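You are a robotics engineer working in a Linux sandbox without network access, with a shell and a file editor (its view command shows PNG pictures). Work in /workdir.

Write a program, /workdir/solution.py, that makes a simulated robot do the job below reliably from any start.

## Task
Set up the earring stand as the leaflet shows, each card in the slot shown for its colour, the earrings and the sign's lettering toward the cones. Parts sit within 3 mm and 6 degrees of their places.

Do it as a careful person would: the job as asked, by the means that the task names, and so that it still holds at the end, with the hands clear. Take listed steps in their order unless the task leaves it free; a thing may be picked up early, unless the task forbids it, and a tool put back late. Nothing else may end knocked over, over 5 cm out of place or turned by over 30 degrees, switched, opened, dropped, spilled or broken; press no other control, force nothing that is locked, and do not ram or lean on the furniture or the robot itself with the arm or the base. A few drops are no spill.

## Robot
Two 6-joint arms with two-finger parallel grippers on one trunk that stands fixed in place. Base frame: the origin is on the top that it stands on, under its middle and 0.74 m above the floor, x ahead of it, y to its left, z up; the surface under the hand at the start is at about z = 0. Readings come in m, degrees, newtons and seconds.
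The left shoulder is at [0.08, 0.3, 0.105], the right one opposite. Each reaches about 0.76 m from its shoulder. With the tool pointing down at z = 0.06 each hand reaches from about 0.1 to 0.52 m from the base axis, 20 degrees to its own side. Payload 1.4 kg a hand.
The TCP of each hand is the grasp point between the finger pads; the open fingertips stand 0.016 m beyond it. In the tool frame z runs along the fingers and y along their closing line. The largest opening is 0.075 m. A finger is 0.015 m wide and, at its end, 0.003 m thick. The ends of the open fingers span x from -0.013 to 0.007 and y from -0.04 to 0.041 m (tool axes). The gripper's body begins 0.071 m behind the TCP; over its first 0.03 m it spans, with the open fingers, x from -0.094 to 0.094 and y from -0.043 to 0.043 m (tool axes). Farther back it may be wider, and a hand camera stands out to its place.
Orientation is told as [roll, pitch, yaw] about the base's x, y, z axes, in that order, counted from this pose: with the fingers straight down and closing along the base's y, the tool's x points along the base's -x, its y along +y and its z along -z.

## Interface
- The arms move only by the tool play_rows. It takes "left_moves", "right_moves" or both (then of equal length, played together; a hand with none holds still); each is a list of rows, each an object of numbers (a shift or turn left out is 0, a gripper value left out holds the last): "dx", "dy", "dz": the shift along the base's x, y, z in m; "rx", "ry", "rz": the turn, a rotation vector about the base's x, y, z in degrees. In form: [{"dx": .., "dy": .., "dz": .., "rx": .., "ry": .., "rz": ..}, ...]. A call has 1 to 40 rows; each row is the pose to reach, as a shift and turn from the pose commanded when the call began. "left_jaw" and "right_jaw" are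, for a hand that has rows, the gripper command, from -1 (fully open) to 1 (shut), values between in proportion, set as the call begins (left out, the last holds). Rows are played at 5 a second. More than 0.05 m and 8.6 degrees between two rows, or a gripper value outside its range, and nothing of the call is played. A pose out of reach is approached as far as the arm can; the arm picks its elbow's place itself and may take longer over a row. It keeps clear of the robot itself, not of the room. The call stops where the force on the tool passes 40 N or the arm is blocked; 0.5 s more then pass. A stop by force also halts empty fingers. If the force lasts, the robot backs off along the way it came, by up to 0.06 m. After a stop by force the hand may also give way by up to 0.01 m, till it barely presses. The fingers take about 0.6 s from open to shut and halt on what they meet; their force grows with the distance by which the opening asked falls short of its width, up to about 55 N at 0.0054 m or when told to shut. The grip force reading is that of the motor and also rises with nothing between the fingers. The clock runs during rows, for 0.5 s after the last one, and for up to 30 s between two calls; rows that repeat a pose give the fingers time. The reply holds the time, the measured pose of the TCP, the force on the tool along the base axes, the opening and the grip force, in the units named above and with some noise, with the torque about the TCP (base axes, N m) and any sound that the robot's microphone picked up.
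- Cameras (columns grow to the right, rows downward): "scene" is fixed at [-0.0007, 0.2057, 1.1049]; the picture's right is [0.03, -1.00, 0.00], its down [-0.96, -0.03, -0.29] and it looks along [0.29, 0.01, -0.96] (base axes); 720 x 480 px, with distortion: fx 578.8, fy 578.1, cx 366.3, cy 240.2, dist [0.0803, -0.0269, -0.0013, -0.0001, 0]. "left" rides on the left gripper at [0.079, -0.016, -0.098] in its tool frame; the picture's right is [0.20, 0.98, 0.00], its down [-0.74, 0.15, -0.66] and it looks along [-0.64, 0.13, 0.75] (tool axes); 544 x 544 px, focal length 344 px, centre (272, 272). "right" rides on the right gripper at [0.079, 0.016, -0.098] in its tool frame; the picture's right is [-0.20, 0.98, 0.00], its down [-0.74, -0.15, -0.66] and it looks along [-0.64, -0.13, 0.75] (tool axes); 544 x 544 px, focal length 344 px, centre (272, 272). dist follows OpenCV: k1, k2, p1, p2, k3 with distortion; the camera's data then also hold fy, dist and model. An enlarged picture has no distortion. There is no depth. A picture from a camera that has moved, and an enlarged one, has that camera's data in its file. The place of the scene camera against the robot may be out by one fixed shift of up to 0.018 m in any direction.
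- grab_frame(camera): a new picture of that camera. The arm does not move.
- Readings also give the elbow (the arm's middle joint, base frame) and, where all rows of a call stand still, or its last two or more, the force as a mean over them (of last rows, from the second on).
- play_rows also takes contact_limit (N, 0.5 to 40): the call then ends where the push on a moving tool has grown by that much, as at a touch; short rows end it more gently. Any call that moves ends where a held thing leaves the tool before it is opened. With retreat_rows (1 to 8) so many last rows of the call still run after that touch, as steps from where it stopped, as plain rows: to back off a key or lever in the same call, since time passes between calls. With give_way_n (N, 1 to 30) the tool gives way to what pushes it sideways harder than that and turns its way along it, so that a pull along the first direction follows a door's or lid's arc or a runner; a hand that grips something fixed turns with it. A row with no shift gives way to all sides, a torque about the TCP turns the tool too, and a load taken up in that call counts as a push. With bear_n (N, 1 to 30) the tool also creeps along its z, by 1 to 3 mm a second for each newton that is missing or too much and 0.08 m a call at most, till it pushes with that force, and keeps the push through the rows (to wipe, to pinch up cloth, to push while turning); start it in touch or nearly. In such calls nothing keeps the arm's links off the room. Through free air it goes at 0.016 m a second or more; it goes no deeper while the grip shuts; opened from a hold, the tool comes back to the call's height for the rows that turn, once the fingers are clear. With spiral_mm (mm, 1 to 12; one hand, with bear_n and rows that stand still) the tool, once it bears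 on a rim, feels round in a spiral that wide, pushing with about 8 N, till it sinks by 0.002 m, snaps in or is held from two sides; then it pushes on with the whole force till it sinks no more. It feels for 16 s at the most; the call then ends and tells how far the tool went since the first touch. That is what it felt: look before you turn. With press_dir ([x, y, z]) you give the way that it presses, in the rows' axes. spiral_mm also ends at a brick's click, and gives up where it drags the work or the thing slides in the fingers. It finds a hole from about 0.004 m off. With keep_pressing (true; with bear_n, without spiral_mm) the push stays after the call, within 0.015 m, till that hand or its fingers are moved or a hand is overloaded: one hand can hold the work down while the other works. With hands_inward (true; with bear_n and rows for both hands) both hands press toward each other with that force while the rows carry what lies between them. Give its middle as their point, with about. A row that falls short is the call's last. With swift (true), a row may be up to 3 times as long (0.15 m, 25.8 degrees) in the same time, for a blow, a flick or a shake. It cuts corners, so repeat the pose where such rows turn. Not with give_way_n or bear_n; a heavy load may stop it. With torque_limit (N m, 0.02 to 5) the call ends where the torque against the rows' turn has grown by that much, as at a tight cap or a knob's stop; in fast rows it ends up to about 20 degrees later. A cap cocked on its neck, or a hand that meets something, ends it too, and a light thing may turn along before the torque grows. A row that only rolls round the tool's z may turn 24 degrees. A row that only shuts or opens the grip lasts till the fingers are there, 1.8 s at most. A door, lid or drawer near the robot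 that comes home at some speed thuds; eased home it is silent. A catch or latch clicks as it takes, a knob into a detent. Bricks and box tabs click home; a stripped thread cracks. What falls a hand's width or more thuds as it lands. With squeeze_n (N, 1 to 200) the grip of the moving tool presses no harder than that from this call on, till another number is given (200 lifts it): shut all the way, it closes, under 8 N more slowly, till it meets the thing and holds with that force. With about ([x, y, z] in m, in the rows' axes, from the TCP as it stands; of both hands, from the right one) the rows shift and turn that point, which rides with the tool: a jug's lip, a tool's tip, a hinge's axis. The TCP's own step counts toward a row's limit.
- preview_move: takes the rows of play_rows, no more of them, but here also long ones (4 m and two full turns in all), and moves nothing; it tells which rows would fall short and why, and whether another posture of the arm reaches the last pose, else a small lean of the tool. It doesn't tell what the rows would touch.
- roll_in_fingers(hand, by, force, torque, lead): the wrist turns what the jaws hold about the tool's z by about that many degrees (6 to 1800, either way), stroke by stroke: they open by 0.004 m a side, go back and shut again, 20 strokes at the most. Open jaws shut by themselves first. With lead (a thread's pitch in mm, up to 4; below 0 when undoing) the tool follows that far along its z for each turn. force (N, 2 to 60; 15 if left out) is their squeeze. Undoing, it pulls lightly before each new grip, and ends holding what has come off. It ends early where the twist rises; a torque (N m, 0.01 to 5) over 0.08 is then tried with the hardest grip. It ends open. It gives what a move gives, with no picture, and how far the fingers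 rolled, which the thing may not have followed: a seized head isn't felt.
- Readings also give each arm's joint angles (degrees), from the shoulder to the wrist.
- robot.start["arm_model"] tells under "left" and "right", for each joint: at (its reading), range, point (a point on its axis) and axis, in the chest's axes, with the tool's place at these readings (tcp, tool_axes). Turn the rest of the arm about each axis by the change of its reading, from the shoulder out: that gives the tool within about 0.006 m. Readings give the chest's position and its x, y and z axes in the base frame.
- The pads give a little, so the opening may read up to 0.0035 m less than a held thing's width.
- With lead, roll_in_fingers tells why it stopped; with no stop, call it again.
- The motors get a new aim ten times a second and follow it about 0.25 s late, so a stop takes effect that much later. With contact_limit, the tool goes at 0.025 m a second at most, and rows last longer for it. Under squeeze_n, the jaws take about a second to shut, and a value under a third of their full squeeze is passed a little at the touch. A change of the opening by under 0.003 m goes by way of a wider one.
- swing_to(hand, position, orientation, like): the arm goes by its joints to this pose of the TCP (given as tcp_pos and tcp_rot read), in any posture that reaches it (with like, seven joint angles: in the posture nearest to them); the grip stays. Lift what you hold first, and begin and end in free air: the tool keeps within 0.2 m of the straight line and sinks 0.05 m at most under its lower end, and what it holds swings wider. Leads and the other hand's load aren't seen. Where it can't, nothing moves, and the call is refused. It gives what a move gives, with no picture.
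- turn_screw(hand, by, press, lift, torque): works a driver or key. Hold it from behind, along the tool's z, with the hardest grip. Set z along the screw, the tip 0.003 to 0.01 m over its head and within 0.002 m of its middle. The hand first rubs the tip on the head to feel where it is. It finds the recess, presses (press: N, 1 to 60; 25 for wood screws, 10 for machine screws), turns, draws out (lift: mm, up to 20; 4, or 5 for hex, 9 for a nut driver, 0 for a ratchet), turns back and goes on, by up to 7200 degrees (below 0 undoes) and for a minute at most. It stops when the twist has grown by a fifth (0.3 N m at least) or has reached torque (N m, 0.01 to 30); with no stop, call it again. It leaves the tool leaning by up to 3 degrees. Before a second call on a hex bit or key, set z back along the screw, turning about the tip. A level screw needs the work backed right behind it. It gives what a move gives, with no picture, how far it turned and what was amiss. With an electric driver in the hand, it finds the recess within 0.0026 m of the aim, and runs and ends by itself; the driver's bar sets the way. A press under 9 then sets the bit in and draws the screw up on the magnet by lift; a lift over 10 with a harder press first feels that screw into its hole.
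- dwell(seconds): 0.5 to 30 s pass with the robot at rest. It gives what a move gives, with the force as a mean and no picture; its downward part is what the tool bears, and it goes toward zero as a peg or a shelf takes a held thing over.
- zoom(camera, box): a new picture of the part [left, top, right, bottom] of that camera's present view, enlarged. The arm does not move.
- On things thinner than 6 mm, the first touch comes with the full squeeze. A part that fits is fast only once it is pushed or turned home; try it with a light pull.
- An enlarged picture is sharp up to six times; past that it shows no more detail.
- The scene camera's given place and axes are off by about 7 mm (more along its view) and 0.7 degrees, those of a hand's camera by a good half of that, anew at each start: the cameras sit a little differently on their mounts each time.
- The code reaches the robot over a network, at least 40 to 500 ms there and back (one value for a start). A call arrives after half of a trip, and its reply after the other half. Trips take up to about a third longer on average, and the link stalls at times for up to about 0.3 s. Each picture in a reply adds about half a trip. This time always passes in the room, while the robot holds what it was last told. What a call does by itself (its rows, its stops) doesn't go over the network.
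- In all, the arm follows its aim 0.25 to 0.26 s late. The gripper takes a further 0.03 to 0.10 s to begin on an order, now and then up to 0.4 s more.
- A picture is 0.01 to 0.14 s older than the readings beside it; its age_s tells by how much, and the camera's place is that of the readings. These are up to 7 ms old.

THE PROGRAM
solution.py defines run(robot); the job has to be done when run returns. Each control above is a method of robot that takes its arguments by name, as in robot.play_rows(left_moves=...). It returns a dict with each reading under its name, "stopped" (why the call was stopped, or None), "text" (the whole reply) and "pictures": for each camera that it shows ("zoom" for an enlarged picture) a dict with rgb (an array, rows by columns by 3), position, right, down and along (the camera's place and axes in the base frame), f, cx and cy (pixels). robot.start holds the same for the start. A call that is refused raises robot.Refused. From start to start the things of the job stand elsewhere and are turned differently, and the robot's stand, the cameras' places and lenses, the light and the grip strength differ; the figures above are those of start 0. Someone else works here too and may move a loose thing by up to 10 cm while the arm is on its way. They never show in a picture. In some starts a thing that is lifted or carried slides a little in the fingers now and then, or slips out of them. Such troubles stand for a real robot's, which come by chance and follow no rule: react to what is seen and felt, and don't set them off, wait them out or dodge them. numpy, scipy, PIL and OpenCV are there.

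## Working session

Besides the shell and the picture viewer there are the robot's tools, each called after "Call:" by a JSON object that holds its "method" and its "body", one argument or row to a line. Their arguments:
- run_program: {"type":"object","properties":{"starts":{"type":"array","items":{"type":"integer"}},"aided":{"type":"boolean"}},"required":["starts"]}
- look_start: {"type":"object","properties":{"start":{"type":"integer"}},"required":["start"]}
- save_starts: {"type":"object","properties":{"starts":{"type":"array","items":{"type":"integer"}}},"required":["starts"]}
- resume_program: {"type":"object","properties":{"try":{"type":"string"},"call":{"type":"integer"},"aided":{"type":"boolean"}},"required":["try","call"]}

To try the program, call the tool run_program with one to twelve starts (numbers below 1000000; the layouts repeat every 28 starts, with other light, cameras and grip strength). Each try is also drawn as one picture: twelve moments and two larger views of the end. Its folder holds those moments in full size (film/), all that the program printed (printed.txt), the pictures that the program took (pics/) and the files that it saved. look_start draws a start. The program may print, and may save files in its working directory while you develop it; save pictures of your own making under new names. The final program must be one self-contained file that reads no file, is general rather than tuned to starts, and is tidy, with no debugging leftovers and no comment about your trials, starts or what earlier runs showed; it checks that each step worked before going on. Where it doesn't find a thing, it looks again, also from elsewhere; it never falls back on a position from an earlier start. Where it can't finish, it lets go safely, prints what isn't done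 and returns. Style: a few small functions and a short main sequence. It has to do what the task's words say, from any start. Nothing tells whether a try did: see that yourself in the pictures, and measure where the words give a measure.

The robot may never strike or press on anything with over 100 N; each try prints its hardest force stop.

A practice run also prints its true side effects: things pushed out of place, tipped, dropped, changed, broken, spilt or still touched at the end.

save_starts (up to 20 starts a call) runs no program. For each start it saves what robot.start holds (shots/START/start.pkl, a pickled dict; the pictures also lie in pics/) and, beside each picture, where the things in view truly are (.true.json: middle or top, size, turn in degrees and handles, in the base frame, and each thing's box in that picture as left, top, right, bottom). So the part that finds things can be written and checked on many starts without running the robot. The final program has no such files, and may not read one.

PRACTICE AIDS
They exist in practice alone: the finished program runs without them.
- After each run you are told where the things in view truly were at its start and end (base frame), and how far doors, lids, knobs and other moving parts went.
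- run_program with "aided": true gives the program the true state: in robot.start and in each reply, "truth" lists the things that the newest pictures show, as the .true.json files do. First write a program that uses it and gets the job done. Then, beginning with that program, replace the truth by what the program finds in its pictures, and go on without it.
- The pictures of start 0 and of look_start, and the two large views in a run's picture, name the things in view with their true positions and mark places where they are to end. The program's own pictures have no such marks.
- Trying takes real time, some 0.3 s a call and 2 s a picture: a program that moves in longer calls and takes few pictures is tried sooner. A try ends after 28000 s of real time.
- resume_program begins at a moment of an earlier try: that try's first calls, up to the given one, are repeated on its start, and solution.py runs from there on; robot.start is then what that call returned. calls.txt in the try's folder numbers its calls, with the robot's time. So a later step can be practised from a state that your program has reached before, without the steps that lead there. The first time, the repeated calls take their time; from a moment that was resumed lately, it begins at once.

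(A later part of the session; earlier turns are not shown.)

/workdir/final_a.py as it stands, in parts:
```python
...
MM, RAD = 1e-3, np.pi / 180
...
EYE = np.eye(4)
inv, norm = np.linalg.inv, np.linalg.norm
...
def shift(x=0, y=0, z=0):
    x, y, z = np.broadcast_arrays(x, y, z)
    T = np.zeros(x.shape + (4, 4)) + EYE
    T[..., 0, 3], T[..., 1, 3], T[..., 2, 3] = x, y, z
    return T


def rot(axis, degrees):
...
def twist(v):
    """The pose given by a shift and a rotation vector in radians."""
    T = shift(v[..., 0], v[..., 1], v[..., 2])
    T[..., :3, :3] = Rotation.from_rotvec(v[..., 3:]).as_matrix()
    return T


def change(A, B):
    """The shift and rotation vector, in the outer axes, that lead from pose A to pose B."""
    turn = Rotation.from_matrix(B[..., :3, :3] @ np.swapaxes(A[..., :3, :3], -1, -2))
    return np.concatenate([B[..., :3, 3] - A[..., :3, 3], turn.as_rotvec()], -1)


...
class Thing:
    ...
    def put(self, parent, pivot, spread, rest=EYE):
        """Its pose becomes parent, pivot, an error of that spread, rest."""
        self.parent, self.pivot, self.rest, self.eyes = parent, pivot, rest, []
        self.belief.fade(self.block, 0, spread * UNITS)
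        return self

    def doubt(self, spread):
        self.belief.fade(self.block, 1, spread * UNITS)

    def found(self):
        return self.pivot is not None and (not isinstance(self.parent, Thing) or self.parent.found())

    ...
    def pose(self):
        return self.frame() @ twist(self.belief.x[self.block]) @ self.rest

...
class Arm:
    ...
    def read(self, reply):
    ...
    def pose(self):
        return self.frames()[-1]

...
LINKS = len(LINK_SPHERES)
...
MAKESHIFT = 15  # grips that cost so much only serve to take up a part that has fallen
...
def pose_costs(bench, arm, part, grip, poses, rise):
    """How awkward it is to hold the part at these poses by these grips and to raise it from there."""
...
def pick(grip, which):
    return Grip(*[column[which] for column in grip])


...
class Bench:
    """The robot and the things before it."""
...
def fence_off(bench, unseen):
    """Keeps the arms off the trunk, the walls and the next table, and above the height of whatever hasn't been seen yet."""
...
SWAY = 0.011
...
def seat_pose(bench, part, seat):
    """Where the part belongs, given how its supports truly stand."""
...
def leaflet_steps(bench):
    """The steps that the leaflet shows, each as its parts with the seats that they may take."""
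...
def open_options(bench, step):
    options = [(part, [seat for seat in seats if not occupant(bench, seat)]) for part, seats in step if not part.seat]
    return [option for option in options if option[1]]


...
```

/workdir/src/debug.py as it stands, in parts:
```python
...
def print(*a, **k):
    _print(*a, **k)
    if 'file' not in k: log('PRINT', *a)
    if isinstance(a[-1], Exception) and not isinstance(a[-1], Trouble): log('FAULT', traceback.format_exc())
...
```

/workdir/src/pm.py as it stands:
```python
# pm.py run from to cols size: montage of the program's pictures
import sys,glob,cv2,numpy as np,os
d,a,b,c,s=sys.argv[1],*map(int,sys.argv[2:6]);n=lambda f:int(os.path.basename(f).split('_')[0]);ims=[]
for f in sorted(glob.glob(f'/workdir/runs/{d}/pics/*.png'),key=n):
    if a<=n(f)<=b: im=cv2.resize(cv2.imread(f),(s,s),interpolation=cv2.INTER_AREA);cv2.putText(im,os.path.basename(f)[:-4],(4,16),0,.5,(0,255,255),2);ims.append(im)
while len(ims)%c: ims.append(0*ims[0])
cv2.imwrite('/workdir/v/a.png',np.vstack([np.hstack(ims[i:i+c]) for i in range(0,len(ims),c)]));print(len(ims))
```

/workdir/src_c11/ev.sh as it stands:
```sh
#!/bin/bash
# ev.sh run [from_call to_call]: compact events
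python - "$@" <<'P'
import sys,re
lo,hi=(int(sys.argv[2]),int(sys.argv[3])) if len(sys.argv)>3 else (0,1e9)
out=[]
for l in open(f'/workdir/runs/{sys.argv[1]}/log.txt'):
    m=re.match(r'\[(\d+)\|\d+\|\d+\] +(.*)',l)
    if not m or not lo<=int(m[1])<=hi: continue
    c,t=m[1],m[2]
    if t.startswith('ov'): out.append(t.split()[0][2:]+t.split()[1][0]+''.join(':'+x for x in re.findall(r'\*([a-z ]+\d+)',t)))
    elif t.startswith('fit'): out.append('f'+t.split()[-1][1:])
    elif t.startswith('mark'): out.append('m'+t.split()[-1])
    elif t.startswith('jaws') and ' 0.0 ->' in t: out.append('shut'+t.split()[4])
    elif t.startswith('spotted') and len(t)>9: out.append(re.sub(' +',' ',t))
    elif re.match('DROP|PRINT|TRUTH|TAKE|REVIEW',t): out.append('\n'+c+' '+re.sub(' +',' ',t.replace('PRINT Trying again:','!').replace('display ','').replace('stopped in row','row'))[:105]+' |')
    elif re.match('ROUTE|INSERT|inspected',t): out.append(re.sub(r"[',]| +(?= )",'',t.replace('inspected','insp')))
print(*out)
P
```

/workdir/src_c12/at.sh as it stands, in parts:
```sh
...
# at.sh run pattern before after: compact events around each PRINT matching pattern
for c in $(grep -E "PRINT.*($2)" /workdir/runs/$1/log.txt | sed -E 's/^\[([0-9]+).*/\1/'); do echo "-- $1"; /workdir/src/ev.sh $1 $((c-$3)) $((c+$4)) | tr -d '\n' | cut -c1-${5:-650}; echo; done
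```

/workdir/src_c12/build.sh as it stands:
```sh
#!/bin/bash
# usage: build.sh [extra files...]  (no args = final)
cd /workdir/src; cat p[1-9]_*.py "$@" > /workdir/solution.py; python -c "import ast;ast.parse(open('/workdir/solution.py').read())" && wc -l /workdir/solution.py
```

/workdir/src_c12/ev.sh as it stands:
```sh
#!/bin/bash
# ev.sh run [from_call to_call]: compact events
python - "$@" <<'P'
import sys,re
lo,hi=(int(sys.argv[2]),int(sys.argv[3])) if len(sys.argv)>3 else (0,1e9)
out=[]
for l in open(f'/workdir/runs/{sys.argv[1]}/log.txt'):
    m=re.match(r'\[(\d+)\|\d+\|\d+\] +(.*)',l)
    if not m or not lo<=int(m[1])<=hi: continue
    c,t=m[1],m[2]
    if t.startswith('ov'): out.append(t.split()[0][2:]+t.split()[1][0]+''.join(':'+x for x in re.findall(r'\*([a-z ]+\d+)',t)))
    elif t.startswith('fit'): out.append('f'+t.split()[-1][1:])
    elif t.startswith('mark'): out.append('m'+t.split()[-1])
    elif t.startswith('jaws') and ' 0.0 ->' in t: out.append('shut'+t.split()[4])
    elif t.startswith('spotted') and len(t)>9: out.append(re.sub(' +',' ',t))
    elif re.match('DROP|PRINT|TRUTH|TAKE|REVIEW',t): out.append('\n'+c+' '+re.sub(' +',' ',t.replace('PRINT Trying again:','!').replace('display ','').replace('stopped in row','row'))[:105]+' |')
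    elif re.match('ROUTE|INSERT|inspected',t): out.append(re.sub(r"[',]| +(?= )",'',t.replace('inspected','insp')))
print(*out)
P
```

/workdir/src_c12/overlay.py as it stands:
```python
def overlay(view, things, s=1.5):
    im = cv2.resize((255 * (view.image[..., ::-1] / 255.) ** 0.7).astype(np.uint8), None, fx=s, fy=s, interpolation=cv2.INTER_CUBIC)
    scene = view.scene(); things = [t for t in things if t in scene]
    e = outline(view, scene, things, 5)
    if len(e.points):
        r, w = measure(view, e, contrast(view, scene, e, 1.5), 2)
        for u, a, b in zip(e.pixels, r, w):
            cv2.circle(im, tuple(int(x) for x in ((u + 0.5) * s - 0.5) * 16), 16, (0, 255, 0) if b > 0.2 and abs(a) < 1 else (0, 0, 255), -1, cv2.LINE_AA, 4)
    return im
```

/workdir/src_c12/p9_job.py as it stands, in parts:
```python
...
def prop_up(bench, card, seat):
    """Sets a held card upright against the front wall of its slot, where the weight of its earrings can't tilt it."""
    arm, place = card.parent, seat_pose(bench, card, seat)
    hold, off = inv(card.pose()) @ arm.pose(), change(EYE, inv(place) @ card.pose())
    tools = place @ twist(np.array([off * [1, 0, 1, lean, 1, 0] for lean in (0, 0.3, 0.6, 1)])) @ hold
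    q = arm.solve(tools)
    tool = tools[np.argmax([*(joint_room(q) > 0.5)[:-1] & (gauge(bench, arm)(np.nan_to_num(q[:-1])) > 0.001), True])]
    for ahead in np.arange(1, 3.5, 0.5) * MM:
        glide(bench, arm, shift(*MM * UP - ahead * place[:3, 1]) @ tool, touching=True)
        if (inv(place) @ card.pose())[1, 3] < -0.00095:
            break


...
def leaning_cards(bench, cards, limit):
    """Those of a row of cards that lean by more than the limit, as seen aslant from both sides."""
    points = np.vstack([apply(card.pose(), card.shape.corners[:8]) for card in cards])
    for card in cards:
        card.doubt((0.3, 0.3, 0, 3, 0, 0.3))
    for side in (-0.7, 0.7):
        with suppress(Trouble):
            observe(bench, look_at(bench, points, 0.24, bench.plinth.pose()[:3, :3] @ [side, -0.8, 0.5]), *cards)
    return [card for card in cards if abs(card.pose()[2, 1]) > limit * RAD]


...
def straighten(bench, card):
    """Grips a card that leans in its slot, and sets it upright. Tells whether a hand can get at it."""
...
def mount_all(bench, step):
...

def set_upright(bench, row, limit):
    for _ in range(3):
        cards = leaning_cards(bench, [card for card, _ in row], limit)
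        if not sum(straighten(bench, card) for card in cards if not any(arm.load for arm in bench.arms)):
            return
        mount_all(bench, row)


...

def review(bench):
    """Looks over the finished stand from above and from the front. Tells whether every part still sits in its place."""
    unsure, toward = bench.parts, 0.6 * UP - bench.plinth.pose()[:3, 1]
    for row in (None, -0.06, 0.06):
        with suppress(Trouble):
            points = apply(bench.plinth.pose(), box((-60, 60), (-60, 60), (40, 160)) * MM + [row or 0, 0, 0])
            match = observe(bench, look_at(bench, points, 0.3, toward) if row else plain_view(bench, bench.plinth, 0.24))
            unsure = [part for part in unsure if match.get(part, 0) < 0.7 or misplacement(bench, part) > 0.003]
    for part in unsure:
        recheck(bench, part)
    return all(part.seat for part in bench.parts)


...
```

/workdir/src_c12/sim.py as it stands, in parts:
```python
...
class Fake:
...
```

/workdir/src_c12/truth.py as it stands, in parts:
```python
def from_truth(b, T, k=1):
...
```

```bash
cd /workdir; cp final_a.py solution.py; for s in 266 271 262; do echo "== $s"; grep -E " (SET|LEAN|PROP|PRINT) " runs/030_start$s/log.txt | sed -E 's/^\[([0-9]+)[^ ]* /\1 /; s/ +/ /g; s/ card//' | cut -c1-220; done; grep -B6 -A32 -m1 FAULT runs/030_start275/log.txt | grep -v '\^\^\|~~' | cut -c1-170
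```

```text
== 266
39 PRINT LOOSEN
219 PROP yellow rel [-1.9 -1.2 2. -0.1 0.9 0.3]
222 SET yel 1.1/-0.2(1/-1.8) rails 0.4 1.3
240 PROP blue rel [-0.6 -1.1 3.4 0.2 0.7 0.2]
243 SET blu 0.0/0.4(1/-0.8) rails 0.4 1.1
266 PROP orange rel [-0.7 -1. 0.3 0.1 0.5 0.2]
269 SET ora 0.2/0.2(1/-0.8) rails 0.4 1.0
291 PROP black rel [-1.5 -1.4 0.4 0.4 0.2 0. ]
294 SET bla 0.3/0.0(1/-0.8) rails 0.3 1.0
315 PROP red rel [ 0.1 -1. 1.5 0.1 0.4 -0. ]
318 SET red 1.0/-0.5(1/-1.8) rails 0.3 1.0
339 PROP white rel [-0.6 -1.3 -0.4 0.2 0.1 -0. ]
342 SET whi 0.3/-0.2(1/-0.8) rails 0.3 1.0
367 PROP green rel [-0.8 -0.9 2.3 0.5 0.1 0.1]
370 SET gre 1.0/-0.3(1/-0.8) rails 0.3 1.0
393 PROP pink rel [-0.7 -0.7 1.6 0.3 0.2 0.1]
396 SET pin 1.2/-0.6(2/-0.8) rails 0.3 0.9
400 LEAN red 3 yel 1.3/-0.2(2/-1.8) blu 0.8/0.3(1/-0.8) ora 0.7/0.2(1/-0.8) bla 0.5/-0.1(1/-0.8) red 4.2/-2.0(4/-2.8) whi 0.3/0.1(2/-1.8) gre 2.0/-0.8(2/-1.8) pin 1.5/-1.1(2/-0.8) rails 0.3 0.9
400 PRINT STRAIGHTEN red
411 PROP red rel [ 0.8 -0.3 1.1 0.6 -0.1 -0. ]
414 SET red 1.8/-1.1(2/-1.8) rails 0.3 0.9
418 LEAN red 3 yel 1.3/-0.3(3/-1.8) blu 0.8/0.2(1/-1.8) ora 0.6/0.1(1/-0.8) bla 0.4/-0.2(1/-0.8) red 2.4/-1.8(2/-1.8) whi 1.4/-1.2(2/-1.8) gre 2.5/-1.1(3/-1.8) pin 2.3/-1.7(3/-1.8) rails 0.3 0.9
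422 LEAN yel 3 yel 2.3/-0.7(3/-1.8) blu 1.1/-0.0(1/-1.8) ora 1.3/-0.3(1/-0.8) bla 0.7/-0.5(1/-0.8) red 1.9/-0.9(2/-1.8) whi 1.4/-1.3(2/-1.8) gre 2.5/-1.1(3/-1.8) pin 2.5/-1.6(3/-1.8) rails 0.3 0.9
517 LEAN red 4.4 yel 2.1/-0.7(6/-2.8) blu 1.6/-0.2(4/-1.8) ora 1.2/-0.4(5/-1.8) bla 0.8/-0.5(5/-1.8) red 2.7/-1.0(4/-1.8) whi 3.7/-2.2(4/-2.8) gre 2.5/-1.2(4/-1.8) pin 2.8/-1.9(5/-1.8) rails 0.3 0.9
521 LEAN yel 4.4 yel 5.4/-2.0(6/-2.8) blu 2.8/-0.9(4/-1.8) ora 3.9/-1.7(5/-1.8) bla 3.9/-2.1(5/-1.8) red 2.9/-1.2(4/-1.8) whi 3.8/-2.1(4/-2.8) gre 2.5/-1.4(4/-1.8) pin 3.0/-2.1(5/-1.8) rails 0.3 0.9
521 PRINT STRAIGHTEN yellow
528 PROP yellow rel [ 0.7 -1.3 0.4 0.7 -0.3 -0.4]
531 SET yel 1.6/-0.8(2/-1.8) rails 0.3 0.9
536 LEAN yel 4.4 yel 1.4/-0.5(2/-1.8) blu 4.5/-1.8(5/-2.8) ora 5.8/-2.4(6/-2.8) bla 4.9/-2.4(6/-2.8) red 2.9/-1.3(4/-2.8) whi 3.7/-2.2(4/-2.8) gre 2.6/-1.5(5/-2.8) pin 2.9/-2.1(5/-1.8) rails 0.3 0.9
536 PRINT STRAIGHTEN blue
545 PROP blue rel [ 0. -1. -0.4 0.2 0.2 0. ]
548 SET blu 0.3/-0.5(1/-1.8) rails 0.3 0.9
548 PRINT STRAIGHTEN orange
558 PROP orange rel [-1.2 -1. 1.3 2.1 0.3 -0. ]
561 SET ora 2.6/-1.6(3/-1.8) rails 0.3 0.9
561 PRINT STRAIGHTEN black
572 PROP black rel [-0.2 -1.2 2.4 0.6 0.1 -0.3]
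577 SET bla 1.1/-0.5(2/-1.8) rails 0.3 0.9
581 LEAN yel 4.4 yel 2.9/-1.4(4/-2.8) blu 0.3/-0.4(2/-1.8) ora 3.5/-1.9(5/-2.8) bla 1.1/-0.2(2/-1.8) red 3.3/-1.4(4/-2.8) whi 3.9/-2.1(6/-3.8) gre 2.7/-1.5(6/-2.8) pin 3.2/-2.2(6/-2.8) rails 0.3 0.9
589 LEAN review yel 3.1/-1.5(4/-2.8) blu 1.8/-0.9(2/-1.8) ora 4.2/-2.1(5/-2.8) bla 2.5/-0.7(2/-1.8) red 3.3/-1.4(4/-2.8) whi 3.9/-2.2(6/-3.8) gre 3.7/-2.0(6/-2.8) pin 3.2/-2.3(6/-2.8) rails 0.3 0.9
591 PRINT The stand is set up.
== 271
198 PROP yellow rel [ 1.3 -1.7 1. -0.4 -0.1 -0.2]
201 SET yel 1.9/-1.1(3/-1.8) rails 0.4 1.8
238 PROP blue rel [-1.4 -2.1 1.8 -0.1 0.4 -0.1]
241 SET blu 0.3/0.3(1/0.2) rails 0.4 1.7
262 PROP black rel [-0.9 -1.7 2.1 1.6 0.7 -0.1]
265 SET bla 3.2/-1.4(4/-1.8) rails 0.4 1.4
308 PROP orange rel [-0.7 -0.8 1.2 0.2 0.2 -0. ]
311 SET ora -0.7/0.7(1/0.2) rails 0.4 1.3
334 PROP red rel [-0.3 -0.4 1.8 0.6 0.1 0.1]
337 SET red 3.1/-1.8(4/-1.8) rails 0.5 1.3
360 PROP white rel [-0.7 -1. 2.4 2.1 -0.5 -0.2]
363 SET whi 4.4/-2.3(5/-2.8) rails 0.4 1.2
385 PROP pink rel [-0.8 -1. 0.6 0.1 0.2 0.1]
388 SET pin 0.8/-0.5(1/-1.8) rails 0.4 1.2
415 PROP green rel [-1. -0.9 1.2 3. 0.5 -0.1]
418 SET gre 2.7/-1.5(4/-1.8) rails 0.4 1.2
422 LEAN red 3 yel 2.1/-1.2(6/-2.8) blu 0.6/0.2(2/-0.8) ora -0.2/0.8(6/-2.8) bla 3.3/-1.5(6/-2.8) red 5.7/-2.8(6/-2.8) whi 4.6/-2.2(6/-2.8) gre 3.2/-1.4(4/-1.8) pin 2.4/-1.5(3/-1.8) rails 0.4 1.2
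422 PRINT STRAIGHTEN red
433 PROP red rel [ 1.2 -0.8 0.3 0.2 -0.2 0.2]
436 SET red 0.7/-0.5(1/-0.8) rails 0.4 1.2
436 PRINT STRAIGHTEN white
447 PROP white rel [ 0.2 -0.6 1.8 0.4 -0.1 -0.1]
450 SET whi 0.8/-0.4(1/-0.8) rails 0.4 1.2
450 PRINT STRAIGHTEN green
462 PROP green rel [ 0.6 -0.3 1.1 0.4 -0.1 0. ]
465 SET gre 1.0/-0.4(1/-1.8) rails 0.4 1.2
469 LEAN red 3 yel 2.2/-1.2(6/-2.8) blu 0.7/0.1(2/-0.8) ora -0.1/0.8(6/-2.8) bla 3.4/-1.5(6/-2.8) red 0.2/-0.3(1/-0.8) whi 1.1/-0.6(1/-1.8) gre 1.9/-0.7(1/-1.8) pin 2.9/-2.1(4/-2.8) rails 0.4 1.2
473 LEAN yel 3 yel 4.1/-1.9(6/-2.8) blu 1.1/-0.1(2/-0.8) ora 5.0/-1.7(6/-2.8) bla 4.7/-2.1(6/-2.8) red 0.4/-0.4(1/-0.8) whi 1.0/-0.7(1/-1.8) gre 1.5/-0.6(1/-1.8) pin 2.9/-2.2(4/-2.8) rails 0.4 1.2
473 PRINT STRAIGHTEN yellow
479 PROP yellow rel [ 0.4 -1.4 0.9 0.2 0.2 -0.2]
482 SET yel 0.4/-0.2(1/-0.8) rails 0.4 1.1
482 PRINT STRAIGHTEN orange
493 PROP orange rel [-2.4 -1. -1.3 0.5 0.5 -0. ]
496 SET ora -0.1/0.0(0/-0.8) rails 0.4 1.1
496 PRINT STRAIGHTEN black
503 PROP black rel [ 0.2 -1.1 -0.2 -0. -0.1 -0. ]
506 SET bla -0.0/0.1(0/-0.8) rails 0.4 1.1
510 LEAN yel 3 yel 1.1/-0.3(1/-1.8) blu 0.8/-0.0(1/-1.8) ora 0.3/0.1(0/-0.8) bla 0.0/0.1(0/-0.8) red 0.6/-0.6(1/-1.8) whi 1.2/-0.8(2/-1.8) gre 1.7/-0.6(1/-1.8) pin 3.0/-2.3(4/-2.8) rails 0.4 1.1
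600 LEAN red 4.4 yel 1.3/-0.8(2/-1.8) blu 1.3/-0.5(3/-1.8) ora 0.7/0.0(1/-1.8) bla 0.6/-0.0(1/-1.8) red 3.0/-1.9(2/-1.8) whi 1.4/-1.0(2/-1.8) gre 0.3/-0.2(2/-1.8) pin 4.4/-3.1(6/-3.8) rails 0.3 1.1
604 LEAN yel 4.4 yel 2.2/-0.9(2/-1.8) blu 2.3/-1.1(3/-1.8) ora 1.6/-0.4(1/-1.8) bla -0.7/1.0(1/-1.8) red 3.2/-1.2(2/-1.8) whi 1.5/-1.1(2/-1.8) gre 0.5/-0.3(2/-1.8) pin 4.4/-3.1(6/-3.8) rails 0.3 1.1
611 LEAN review yel 3.0/-1.0(2/-1.8) blu 2.4/-1.1(3/-1.8) ora 1.6/-0.6(1/-1.8) bla 1.7/-0.1(1/-1.8) red 3.3/-1.2(2/-1.8) whi 1.6/-1.1(2/-1.8) gre 0.5/-0.4(2/-1.8) pin 4.5/-3.1(6/-3.8) rails 0.3 1.1
612 PRINT The stand is set up.
== 262
37 PRINT LOOSEN
221 PROP yellow rel [ 0.2 -0.5 0.5 0.5 -0. 0.4]
224 SET yel 1.8/-1.4(1/-2.1) rails -0.3 -0.0
245 PROP blue rel [-0.4 -0.6 0.6 0.4 0.1 0.1]
248 SET blu 1.3/-0.9(1/-1.2) rails -0.3 -0.0
269 PROP orange rel [ 0.7 -1.3 2. -0.1 -0.3 -0.2]
272 SET ora 1.1/-0.6(1/-1.3) rails -0.3 -0.1
295 PROP black rel [ 1.2 -1. 0.7 1.5 -0.8 -0.2]
298 SET bla 2.4/-1.5(2/-2.5) rails -0.3 -0.1
316 PROP red rel [ 0.1 -1.1 0.2 0. -0.1 -0.1]
319 SET red 0.8/-0.9(1/-2.2) rails -0.3 -0.1
342 PROP white rel [-0.9 -0.4 1.2 0.1 0. 0.2]
345 SET whi 0.7/-0.7(0/-1.3) rails -0.3 -0.0
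367 PROP green rel [-0.2 -1. 1.2 0.3 -0.2 0.1]
370 SET gre 1.5/-0.8(1/-1.4) rails -0.3 -0.0
388 PROP pink rel [ 0.3 -7.7 0.5 -1.2 -1. -0.4]
393 SET pin 4.8/-2.5(6/-1.6) rails -0.2 -0.0
397 LEAN red 3 yel 1.7/-0.9(3/-2.1) blu 1.2/-0.9(2/-2.2) ora 1.0/-0.8(3/-2.3) bla 2.6/-1.6(4/-2.5) red 1.9/-1.6(4/-3.2) whi 1.1/-1.4(3/-2.3) gre 2.7/-1.4(4/-1.4) pin 4.4/-2.0(6/-1.6) rails -0.2 -0.0
397 PRINT STRAIGHTEN pink
409 PROP pink rel [ 0.4 -1. 3.4 0.3 0.1 0.1]
412 SET pin 1.4/-1.0(1/-1.5) rails -0.2 -0.0
416 LEAN red 3 yel 1.7/-0.9(3/-2.1) blu 1.2/-0.9(2/-2.2) ora 1.0/-0.8(4/-2.3) bla 2.6/-1.6(5/-2.5) red 3.6/-2.3(5/-3.2) whi 2.5/-2.2(4/-2.3) gre 4.8/-3.2(5/-3.4) pin 0.8/-0.7(1/-1.5) rails -0.2 0.0
416 PRINT STRAIGHTEN red
428 PROP red rel [ 0.1 -0.2 0.2 0.7 0. -0.3]
431 SET red 1.8/-1.0(2/-2.2) rails -0.2 0.0
431 PRINT STRAIGHTEN green
441 PROP green rel [ 0.8 -0.7 1.1 0.2 0.1 -0. ]
444 SET gre 1.3/-1.0(1/-1.4) rails -0.2 0.0
448 LEAN red 3 yel 1.7/-0.9(4/-3.1) blu 1.1/-0.9(2/-2.2) ora 0.9/-0.8(4/-2.3) bla 2.6/-1.6(6/-3.5) red 1.0/-0.5(2/-2.2) whi 4.2/-2.4(5/-3.3) gre 1.0/-0.9(1/-1.4) pin 1.5/-1.0(2/-1.5) rails -0.2 0.0
448 PRINT STRAIGHTEN white
456 PROP white rel [ 0.8 -1. -0.5 0. -0. -0.1]
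459 SET whi 0.3/-0.6(0/-1.3) rails -0.2 0.0
463 LEAN yel 3 yel 3.2/-2.2(4/-3.1) blu 2.4/-1.5(2/-2.2) ora 3.7/-2.3(5/-2.3) bla 5.0/-2.9(6/-3.5) red 2.0/-1.5(2/-2.2) whi 0.1/-0.7(0/-1.3) gre 1.2/-1.1(1/-1.4) pin 2.0/-1.2(2/-1.5) rails -0.2 0.0
463 PRINT STRAIGHTEN yellow
474 PROP yellow rel [-0.1 -1.1 1. 0.3 0.2 -0. ]
477 SET yel 0.7/-0.6(1/-2.0) rails -0.2 0.0
477 PRINT STRAIGHTEN orange
488 PROP orange rel [-0.1 -1. 1.6 0.3 -0.1 -0.1]
491 SET ora 0.8/-0.6(1/-1.3) rails -0.2 0.0
491 PRINT STRAIGHTEN black
499 PROP black rel [ 0.4 -1. 3.6 0.2 -0.3 -0.1]
502 SET bla 1.2/-0.7(1/-1.4) rails -0.2 0.0
506 LEAN yel 3 yel 0.5/-0.7(1/-2.0) blu 2.6/-1.6(3/-2.2) ora 0.8/-0.5(1/-1.3) bla 0.7/-0.5(1/-1.4) red 2.3/-1.5(3/-2.2) whi 0.2/-0.7(0/-1.3) gre 1.2/-1.1(2/-1.4) pin 2.3/-1.3(3/-1.5) rails -0.2 0.0
576 LEAN red 4.4 yel 0.8/-0.9(1/-2.0) blu 3.2/-1.8(4/-3.2) ora 1.4/-0.8(1/-1.3) bla 1.1/-0.8(2/-1.4) red 4.0/-2.5(4/-3.2) whi 0.3/-1.2(1/-1.3) gre 1.3/-1.8(2/-1.4) pin 4.7/-2.6(3/-2.5) rails -0.2 0.0
576 PRINT STRAIGHTEN pink
587 PROP pink rel [-1.8 -0.8 -0.6 0.3 0.2 -0. ]
590 SET pin 0.7/-0.6(1/-1.5) rails -0.2 0.0
594 LEAN red 4.4 yel 0.8/-0.9(1/-2.0) blu 3.3/-1.8(4/-3.2) ora 1.4/-0.8(2/-1.3) bla 1.1/-0.8(2/-1.4) red 4.5/-2.5(5/-3.2) whi 0.5/-1.2(1/-1.3) gre 2.1/-1.6(2/-2.4) pin 0.5/-1.0(1/-1.5) rails -0.2 0.0
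594 PRINT STRAIGHTEN red
605 PROP red rel [ 0.3 -1.6 -0.1 -0.1 0.2 -0. ]
608 SET red 0.6/-0.8(0/-1.2) rails -0.2 0.0
612 LEAN red 4.4 yel 0.8/-0.9(1/-2.0) blu 3.3/-1.8(4/-3.2) ora 1.3/-0.8(2/-1.3) bla 1.1/-0.8(2/-1.4) red 0.4/-0.9(0/-1.2) whi 0.1/-1.0(1/-1.3) gre 1.8/-1.3(2/-2.4) pin 0.3/-0.9(1/-1.5) rails -0.2 0.0
617 LEAN yel 4.4 yel 1.6/-1.2(1/-2.0) blu 4.3/-2.2(4/-3.2) ora 1.8/-1.0(2/-1.3) bla 1.3/-0.9(2/-1.4) red -0.1/-0.7(0/-1.2) whi 0.4/-1.1(1/-1.3) gre 2.2/-1.4(2/-2.4) pin 0.4/-1.1(1/-1.5) rails -0.2 0.1
624 LEAN review yel 1.4/-1.1(1/-2.0) blu 4.3/-2.2(4/-3.2) ora 1.8/-1.0(2/-1.3) bla 1.5/-0.9(2/-1.4) red -0.1/-0.7(0/-1.2) whi 0.3/-1.1(1/-1.3) gre 2.2/-1.4(2/-2.4) pin 0.2/-1.1(1/-1.5) rails -0.2 0.1
625 PRINT The stand is set up.
[24|65|23]      fit part board 0.51
[24|66|24]      fit card board 0.45
[24|66|24]    spotted
[24|66|24] PRINT LOOSEN
[25|70|24]      r 24 follow err [-0.5 -0.7  0.4] F [0.9, 0.5, -0.3] op 75.1  
[25|70|24] PRINT Trying again: matmul: Input operand 1 does not have enough dimensions (has 0, gufunc core with signature (n?,k),(k,m?)->(n?,m?) requires 1)
[25|70|24] FAULT Traceback (most recent call last):
  File "solution.py", line 1836, in persist
    return action(*arguments)
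  File "solution.py", line 1715, in search
    view = next(wide)
  File "solution.py", line 1669, in looks
    view = look_at(bench, area, 0.2 + radius / 2, toward / norm(toward), unlike) if by_hand else scene_view(bench, area.mean(0), radius)
  File "solution.py", line 1626, in look_at
    park(bench, other)
  File "solution.py", line 1524, in park
    costs -= norm(middles[:, LINKS, :2] - bench.plinth.pose()[:2, 3], axis=1).clip(0, 0.5)
  File "solution.py", line 277, in pose
    return self.frame() @ twist(self.belief.x[self.block]) @ self.rest
  File "solution.py", line 274, in frame
    return (self.parent.pose() if self.parent else EYE) @ self.pivot
ValueError: matmul: Input operand 1 does not have enough dimensions (has 0, gufunc core with signature (n?,k),(k,m?)->(n?,m?) requires 1)

[26|72|25]      r 24 follow err [ 0.1 -0.5 -0.2] F [0.7, -0.4, 1.1] op 75.1  
[27|73|25]   ov10 scene  
[27|74|25]      fit plinth 0.48
[27|75|26]      fit part board 0.55
[27|76|27]      fit card board 0.49
[27|76|27]    spotted
[28|79|27]      r 21 follow err [-0.6 -0.3 -0.3] F [-0.1, -0.7, 0.5] op 75.1  
[29|80|27]   ov11 scene  
[29|81|28]      fit plinth 0.44
[29|81|29]      fit part board 0.24
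[29|82|29]      fit card board 0.31
```

```bash
cd /workdir; grep -E "^\[(38[0-9]|39[0-3])\|" runs/030_start262/log.txt | sed -E 's/ +/ /g' | cut -c1-190; cat src/t4.py; cat src/truth.py | head -40; src/ev.sh 030_start275 0 110 | cut -c1-900
```

```text
[380|650|69] ov130 scene plin96 card100 part77 side87 side99 rail88 rail91 cone61 sign99 yell58 blue96 oran87 red 96 whit100 rel [-1.8 -6.9 39.4 2.8 -0.8 1.7]
[381|652|69] r 5 follow err [-0.2 0. 0.8] F [-0.1, -0.1, -0.4] op 0.7 rel [-0.2 0.3 17.7 0.2 -0.1 0.3] 
[382|654|70] ov131 right plin90 card57 side96 rail100 rail42 cone100 oran43 blac98 gree98 *pink77 rel [-0.3 0.5 17.9 0.2 -0.2 0.3]
[383|655|70] ov132 scene plin97 card100 part75 side99 rail89 rail98 cone56 sign98 yell57 blue100 red 96 whit94 rel [-0.3 0.5 17.9 0.2 -0.2 0.3]
[384|656|70] r 1 glide err [0. 0.1 0.6] F [-0.5, -0.3, -0.6] op 0.7 rel [-0.3 0.5 16.6 0.1 -0. 0. ] 
[385|659|70] r 10 rub err [ 0.9 0.2 -0.8] F [-1.9, -1.7, -0.6] op 0.7 rel [ 0.6 0.5 2.9 -0. 0. -0.1] 
[386|661|70] r 5 rub err [0.3 0.4 4.1] F [-0.3, -0.1, 4.7] op 0.7 rel [ 0.4 0.7 0. 0.2 -0.2 0. ] 
[387|663|71] ov133 right plin88 card56 side95 rail96 rail48 cone100 oran17 blac90 gree98 *pink85 rel [ 0.9 -10.2 0.5 -9. -1. -1.5]
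[388|665|71] r 4 glide err [-0.9 -5.5 -1. ] F [1.6, 0.2, 0.7] op 0.7 rel [ 0.3 -7.7 0.5 -1.2 -1. -0.4] 
[388|665|71] PROP pink card rel [ 0.3 -7.7 0.5 -1.2 -1. -0.4]
[389|666|71] jaws r 27.5 -> 27.6 0.1
[390|668|71] r 7 follow err [ 0.1 0.5 -0.5] F [-0.6, -0.8, -0.2] op 27.6 rel [-0.4 0.3 -0.4 -0. -0.1 0. ] 
[391|669|71] ov134 right plin91 card59 side88 rail97 rail35 cone81 oran7 blac30 gree81 *pink70 rel [-0.4 0.1 -0.3 4.7 -0.1 0.1]
[392|671|72] r 9 follow err [-0.3 -0.3 -1.6] F [0.5, 0.3, 0.7] op 27.6 rel [-0.4 0.3 -0.3 0. -0.1 0. ] 
[393|672|72] ov135 right plin89 card95 side99 rail95 rail78 oran67 blac72 gree30 *pink98 rel [-0.5 0.4 -0.5 4.8 0. 0.6]
[393|672|72] SET pin 4.8/-2.5(6/-1.6) rails -0.2 -0.0
# kinematic dry run of the whole job
exec(open('/workdir/src/sim.py').read())
import traceback
def log(*a): print(s,'%.0f'%(time.time()-t0),R.rows,R.calls,*a,flush=True)
def align(v,things,*a,**k): return {t:1 for t in things}
def slip(*a): return 0
_t=take
def take(b,p,a,g,*r): R.width=g.width;_t(b,p,a,g,*r)
def leans(c,seen=set()):
    if (s,c.name) not in seen and c.name[0] in 'yg': seen.add((s,c.name));return True
_f=find_path
def find_path(b,arm,goal):
    t=time.time()
    try: return _f(b,arm,goal)
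    except Trouble: pickle.dump((b.belief,b.things,b.arms,b.fence,arm,goal),open('/tmp/fail%d.pkl'%s,'wb'));log('  FAIL path',[x.name for x in traceback.extract_stack()[-5:-2]],arm.name,arm.load and arm.load.name,why(b,arm,arm.q),'|',why(b,arm,goal),goal);raise
    finally:
        if time.time()-t>5: log('  slow %.0f'%(time.time()-t),arm.name,arm.load and arm.load.name,gauge(b,arm,load_points(arm))(np.array([arm.q,goal]))*1e3,traceback.extract_stack()[-3].name)
_p=plan_route
def plan_route(b,p,se):
    t=time.time();r=_p(b,p,se);OUT.append('%s:%s%.0f'%(p.name[:3],''.join(x.arm.name[0] for x in r[0] or [])+'@'*bool(r[1] and not any(r[1][0] is x for x in se)),r[2]));return r
def survey(b):
    fence_off(b,250)
    for a in b.arms: wake(b,a)
    from_truth(b,R.start['truth'])
    b.cones=[c for c in b.cones if c.found()]
for _n in ("side","rail","card","sign","cone"): globals()[_n+"_kind"]=(lambda k:lambda:k)(globals()[_n+"_kind"]())
for s in map(int,sys.argv[1:]):
    t0=time.time();R=Fake(s);OUT=[]
    try: run(R)
    except Exception: print(traceback.format_exc())
    log(*OUT)
def from_truth(b, T, k=1):
    fl = lambda c, a, z=0: shift(c[0], c[1], z) @ rot('z', a)
    by = lambda n: [x for x in T if x['name'] == n]
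    F = np.array((1, 1, .1, .05, .05, .7))
    p = by('slate plinth')[0]; b.plinth.put(None, fl(p['centre'], p['yaw']), F)
    g = by('earring sign')[0]; b.part_board.put(None, fl(g['centre'], g['yaw']) @ shift(0, -0.039), F)
    g = by('green display card')[0]; CB = fl(g['centre'], g['yaw']) @ shift(0.084, -0.069); b.card_board.put(None, CB, F)
    b.leaflet.put(None, fl(CB[:2, 3] + [0.174, 0.289], -91), (10, 10, .1, .1, .1, 3))
    for t, x in zip(b.sides, (-.075, .069)): t.put(b.part_board, shift(x, .109, .027) @ rot('z', 90), (.5, 2.5, .4, .3, 1.5, .5))
    b.sign.put(b.part_board, shift(0, .039, .009), (1.5, .7, .3, 2, .2, .5))
    for i, c in enumerate('orange pink yellow white green black red blue'.split()):
        b.cards[c].put(b.card_board, shift(CARD_X[i % 4] * MM, -.005 + .08 * (i // 4), .012), (1, 1, .3, 4, .3, 1))
    for t, x in zip(b.rails, by('slotted rail')):
        X = shift(*x['centre']) @ rot('z', x['yaw']) @ shift(z=-.013)
        t.put(None, X, (1, 1, 1, 1 + x['tilt'], .3 + x['tilt'] / 3, .7))
    for t, x in zip(b.cones, by('ring cone')):
        if x['tilt'] < 30: t.put(None, fl(x['centre'], 0, x['centre'][2] - .027), (1, 1, .5, .1, .1, 0))
        else: t.put(None, fl(x['centre'], (x['yaw'] % 180)) @ shift(y=.026) @ CONE_RESTS[1].pose, (2, 2, 2, 10, 10, 0))
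    for t in (b.plinth, b.part_board, b.card_board): t.eyes = [np.zeros(3), np.ones(3)]
    fence_off(b, 0)
1s f.49 f.55 f.56 2s f.39 f.24 f.36 3s f.52 f.41 f.58 4l f.62 f.11 f.28 spotted plinth [332.4 140.8 19.4] yaw 149 up 1.00 5l:plin77 f.46 6s f.53 f.51 f.57 7l f.27 f.42 f.57 8s f.48 f.28 f.46 9s f.55 f.51 f.45 
24 PRINT LOOSEN | 
25 ! matmul: Input operand 1 does not have enough dimensions (has 0, gufunc core with signature (n?,k),(k,m? | 10s f.48 f.55 f.49 11s f.44 f.24 f.31 12s f.51 f.71 f.60 spotted part board [336. 464.5 14.9] yaw -89 up 1.00 13l:part88 14r f.89 f.50 spotted plinth [333.7 138. 19.3] yaw 146 up 1.00 15l:plin74 f.52 16s f.46 f.60 spotted card board [ 335.3 -161.8 12.9] yaw -89 up 1.00 17r:card98 18s f.46 
47 PRINT LOOSEN | 19s f.36 20l f.25 21l f.33 22s f.30 23s f.35 24s f.49 
59 ! matmul: Input operand 1 does not have enough dimensions (has 0, gufunc core with signature (n?,k),(k,m? | 25s f.33 26s f.77 spotted plinth [332. 136.7 19.4] yaw 146 up 1.00 27r:plin92 28r:leaf100 insp leaflet True [587.9 140.9 134.1] yaw -90 up 1.00 f.72 f.59 29l 30l 31l 32l 33r 34r 35r 36r 37s 
93 PRINT LOOSEN | 38l 39l 40l 41l 42r 43r 44r
```

```bash
cd /workdir; python src/pm.py 030_start275 0 40 5 340
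```

```text
15
```

View /workdir/v/a.png

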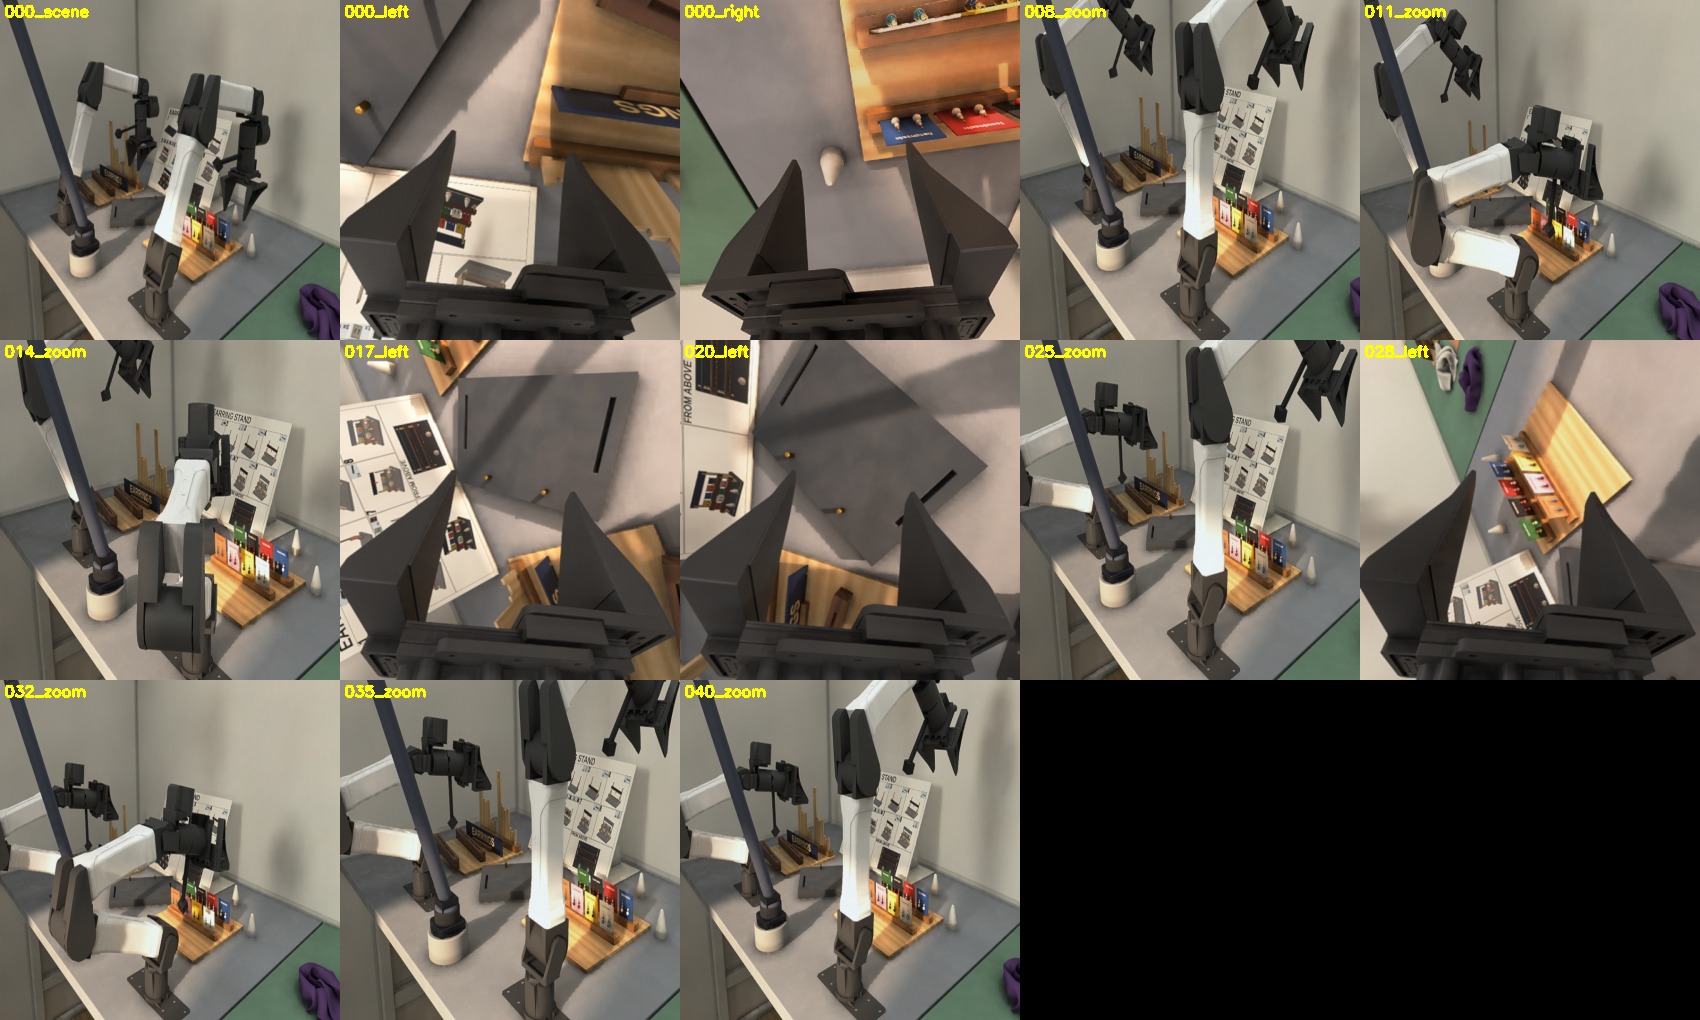

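```bash
cd /workdir/src; export OMP_NUM_THREADS=1; cat > tr.py <<'E'
# reach of straighten before/after sign
exec(open('/workdir/src/sim.py').read())
for _n in ("side","rail","card","sign","cone"): globals()[_n+"_kind"]=(lambda k:lambda:k)(globals()[_n+"_kind"]())
def cost(bench,card):
    seat, grips = card.seat, pick(card.kind.grips, (card.kind.grips.cost < MAKESHIFT) & (card.kind.grips.width < 0.002))
    ways, wide = [], grips._replace(width=grips.width + SWAY)
    for arm in bench.arms:
        for lean in (0, -2, 2):
            turn = shift(y=-0.0006) @ rot("x", lean)
            ways.append(((2 * abs(lean) + pose_costs(bench, arm, card, wide, seat_pose(bench, card, seat) @ turn, 0.002)).min(),lean))
    c,l=min(ways);return '%3.0f%s'%(c,{0:' ',2:'+',-2:'-'}[l] if c<99 else ' ')
for s in range(28):
    R=Fake(s);b=Bench(R);fence_off(b,250)
    for a in b.arms: a.q=np.array([a.side*30,-70,150,20,0,0.])
    try: from_truth(b,R.start['truth'])
    except Exception as e: print(s,e);continue
    out=[]
    for i,step in enumerate(leaflet_steps(b)):
        while open_options(b,step):
            p,seats=open_options(b,step)[0];p.put(b.plinth,seats[0].pose,p.kind.play);p.seat=seats[0]
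        if i in(4,6): out.append(''.join(cost(b,c) for c in b.cards.values()))
    print('%2d'%s,' |'.join(out),flush=True)
E
time python tr.py
```

```text
 0   5   5   3   2   1   1   1   1  |  9+  9+  9+  3   1   1   1   1 
 1   2   0   0   2   1   1   1   1  |  4   7+  8+  3   1   1   1   1 
 2   3   0   0   2   1   1   1   2  |  9+  7+  6+  7+  1   1   1   2 
 3   1   0   0   2   1   1   1   1  |  7+  6+  6+  7+  1   1   1   1 
 4   2   2   0   2   1   1   1   1  |  8+  6+  6+  4   1   1   1   1 
 5   2   0   0   2   1   1   1   1  |  9+  7+  6+  7+  1   1   1   1 
 6   2   0   0   5   1   1   1   1  |  9+  8+  8+  9+  1   1   1   1 
 7   2   0   0   1   1   1   1   1  | 10+  8+  7+  6+  1   1   1   1 
 8   2   1   0   1   1   1   1   1  |  7+  6+  6+  4   1   1   1   1 
 9   2   0   0   2   1   1   1   1  |  4   8+  8+  3   1   1   1   1 
10   2   0   0   2   1   1   1   3  |  5   9+inf inf   1   1   1   3 
11   2   1   0   2   1   1   1   1  |  7+  6+  6+  8+  1   1   1   1 
12   4   1   0   2   1   1   1   1  |  9+  8+  8+  3   1   1   1   1 
13   5   5   3   2   1   1   1   1  | 10+  9+  8+  3   1   1   1   1 
14   2   0   0   2   1   1   1   1  |  4   8+  9+  3   1   1   1   1 
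15   2   0   0   2   1   1   1   1  |  9+  8+  8+  9+  1   1   1   1 
16   2   0   1   2   1   1   1   1  |  6+  6+  6+  8+  1   1   1   1 
17   2   1   0   2   1   1   1   1  |  7+  6+  6+  7+  1   1   1   1 
18   5   3   1   2   1   1   1   1  |  9+  9+  8+  3   1   1   1   1 
19   5   5   3   2   1   1   1   1  | 10+  9+  8+  3   1   1   1   1 
20   2   1   0   1   1   1   1   1  |  7+  6+  6+  6+  1   1   1   1 
21   5   0   2   2   1   1   1   1  |  8+  9+  9+  9+  1   1   1   1 
22   1   0   0   1   1   1   1   1  |  4   6+  6+  3   1   1   1   1 
23   2   1   0   1   1   1   1   1  |  9+  6+  6+  6+  1   1   1   1 
24   5   5   3   2   1   1   1   1  |  9+  9+  9+  3   1   1   1   1 
25   2   2   0   1   1   1   1   1  |inf   8+  6+  4   1   1   1   1 
26   2   0   0   2   1   1   1   1  |  7+  6+  6+  7+  1   1   1   1 
27   5   5   1   2   1   1   1   1  | 10+  9+  8+  3   1   1   1   1 
real	0m38.797s
user	0m35.712s
sys	0m2.062s
```

```bash
cd /workdir/src; export OMP_NUM_THREADS=1; cat ed.py; python - <<'E'
def rep(f,a,b):
    s=open(f).read();assert s.count(a)==1,(f,a);open(f,'w').write(s.replace(a,b))
rep('p7_act.py','''        costs -= norm(middles[:, LINKS, :2] - bench.plinth.pose()[:2, 3], axis=1).clip(0, 0.5)
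''','''        if bench.plinth.found():
            costs -= norm(middles[:, LINKS, :2] - bench.plinth.pose()[:2, 3], axis=1).clip(0, 0.5)
''')
rep('p9_job.py','''    """Sets a held card upright against the front wall of its slot, where the weight of its earrings can't tilt it."""
    arm, place = card.parent, seat_pose(bench, card, seat)
    hold, off = inv(card.pose()) @ arm.pose(), change(EYE, inv(place) @ card.pose())
    tools = place @ twist(np.array([off * [1, 0, 1, lean, 1, 0] for lean in (0, 0.3, 0.6, 1)])) @ hold
''','''    """Sets a held card's foot against the front wall of its slot, so that the weight of its earrings holds it upright there."""
    arm, place = card.parent, seat_pose(bench, card, seat)
    hold, off = inv(card.pose()) @ arm.pose(), change(EYE, inv(place) @ card.pose())
    if abs(off[1]) > 0.004:
        return
    leans = np.linspace(-1.3 * RAD, off[3], 6)
    tools = place @ twist(np.array([(off[0], 0, off[2], lean, off[4], 0) for lean in leans])) @ hold
''')
rep('p9_job.py','''        card.doubt((0.3, 0.3, 0, 3, 0, 0.3))
''','''        about_rim = np.array([0, card.kind.depth, 0, 1, 0, 0]) * 3 * RAD
        card.doubt((0.3, 0.2, 0, 0, 0, 0.3))
        bench.belief.cov[card.block, card.block] += np.outer(about_rim, about_rim)
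''')
s=open('p9_job.py').read();a=s.index('def set_upright');b=s.index('def review')
s=s[:a]+'''def set_upright(bench, *rows):
    """Goes over rows of cards, each given with its limit, till no card leans by more. Later rounds allow a little more."""
    for extra in (0, 0.7, 1, 1.3):
        count = 0
        for row, limit in rows:
            cards = leaning_cards(bench, [card for card, _ in row], limit + extra)
            count += sum(straighten(bench, card) for card in cards if not any(arm.load for arm in bench.arms))
            mount_all(bench, row)
        if not count:
            return


def assemble(bench, steps):
    """Takes the steps in order. Cards sag with time: the upper ones are set upright before the sign is in the way, and all at the end."""
    *frame, upper_row, lower_row, sign, cones = steps
    for step in (*frame, upper_row, lower_row):
        mount_all(bench, step)
    if not bench.sign.seat:
        set_upright(bench, (upper_row, 1.3))
    for step in (sign, cones):
        mount_all(bench, step)
    set_upright(bench, (upper_row, 3.1), (lower_row, 2.3))


'''+s[b:]
open('p9_job.py','w').write(s)
E
grep -n "plinth\.\(pose\|middle\)\|board\.\(pose\|middle\)" p[4-8]*.py | cut -c1-150; ./build.sh overlay.py debug.py; timeout 200 python t4.py 19
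```

```text
def sub(f,a,b):
    s=open(f).read();assert s.count(a)==1,(f,a,s.count(a));open(f,'w').write(s.replace(a,b))
def between(f,a,b,new):
    s=open(f).read();i=s.index(a);j=s.index(b,i) if b else len(s);open(f,'w').write(s[:i]+new+s[j:])
p5_plan.py:215:            costs = extra + pose_costs(bench, arm, part, pick(grip, k), bench.plinth.pose() @ seat.pose @ turn, part.kind.rise)
p5_plan.py:315:    return [Seat(inv(bench.plinth.pose()) @ pose, spare=True) for pose in poses[distances(bench, apply(poses, around), part).min(1) > 0
p5_plan.py:360:                costs[j, k] = 7 + grip.cost + pose_costs(bench, arm, part, grip, bench.plinth.pose() @ spare.pose, part.kind.rise)
p7_act.py:124:            costs -= norm(middles[:, LINKS, :2] - bench.plinth.pose()[:2, 3], axis=1).clip(0, 0.5)
p8_find.py:103:    face *= np.sign(face @ (-bench.plinth.pose()[:3, 1] if thing.seat else [-1, 0, 1]))
p8_find.py:198:        x, y = bench.card_board.pose()[:2, 3] / MM
p8_find.py:262:        toward = 0.7 * (UP + side * board.pose()[:3, 1])
p8_find.py:263:        view = look_at(bench, np.array([card.middle() for card in cards]), 0.27, toward, unlike) if side else scene_view(bench, board.m
p8_find.py:277:    x, y, _ = (bench.card_board.middle() + bench.part_board.middle()) / 2 + [0.18, 0, 0]
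p8_find.py:322:    persist(search, bench, bench.rails, bench.part_board.middle(), 0.25, 0.3)
p8_find.py:323:    persist(search, bench, bench.cones, bench.card_board.middle(), 0.25, 0.2)
2491 /workdir/solution.py
The stand is set up.
19 28 2130 224 sid:inf sid:l1 sid:l1 rai:l3 rai:l2 yel:rl17 blu:r3 ora:l6 bla:r7 bla:r7 red:l5 whi:l3 gre:r5 pin:r1 sig:lr9 con:r4 con:l3
```

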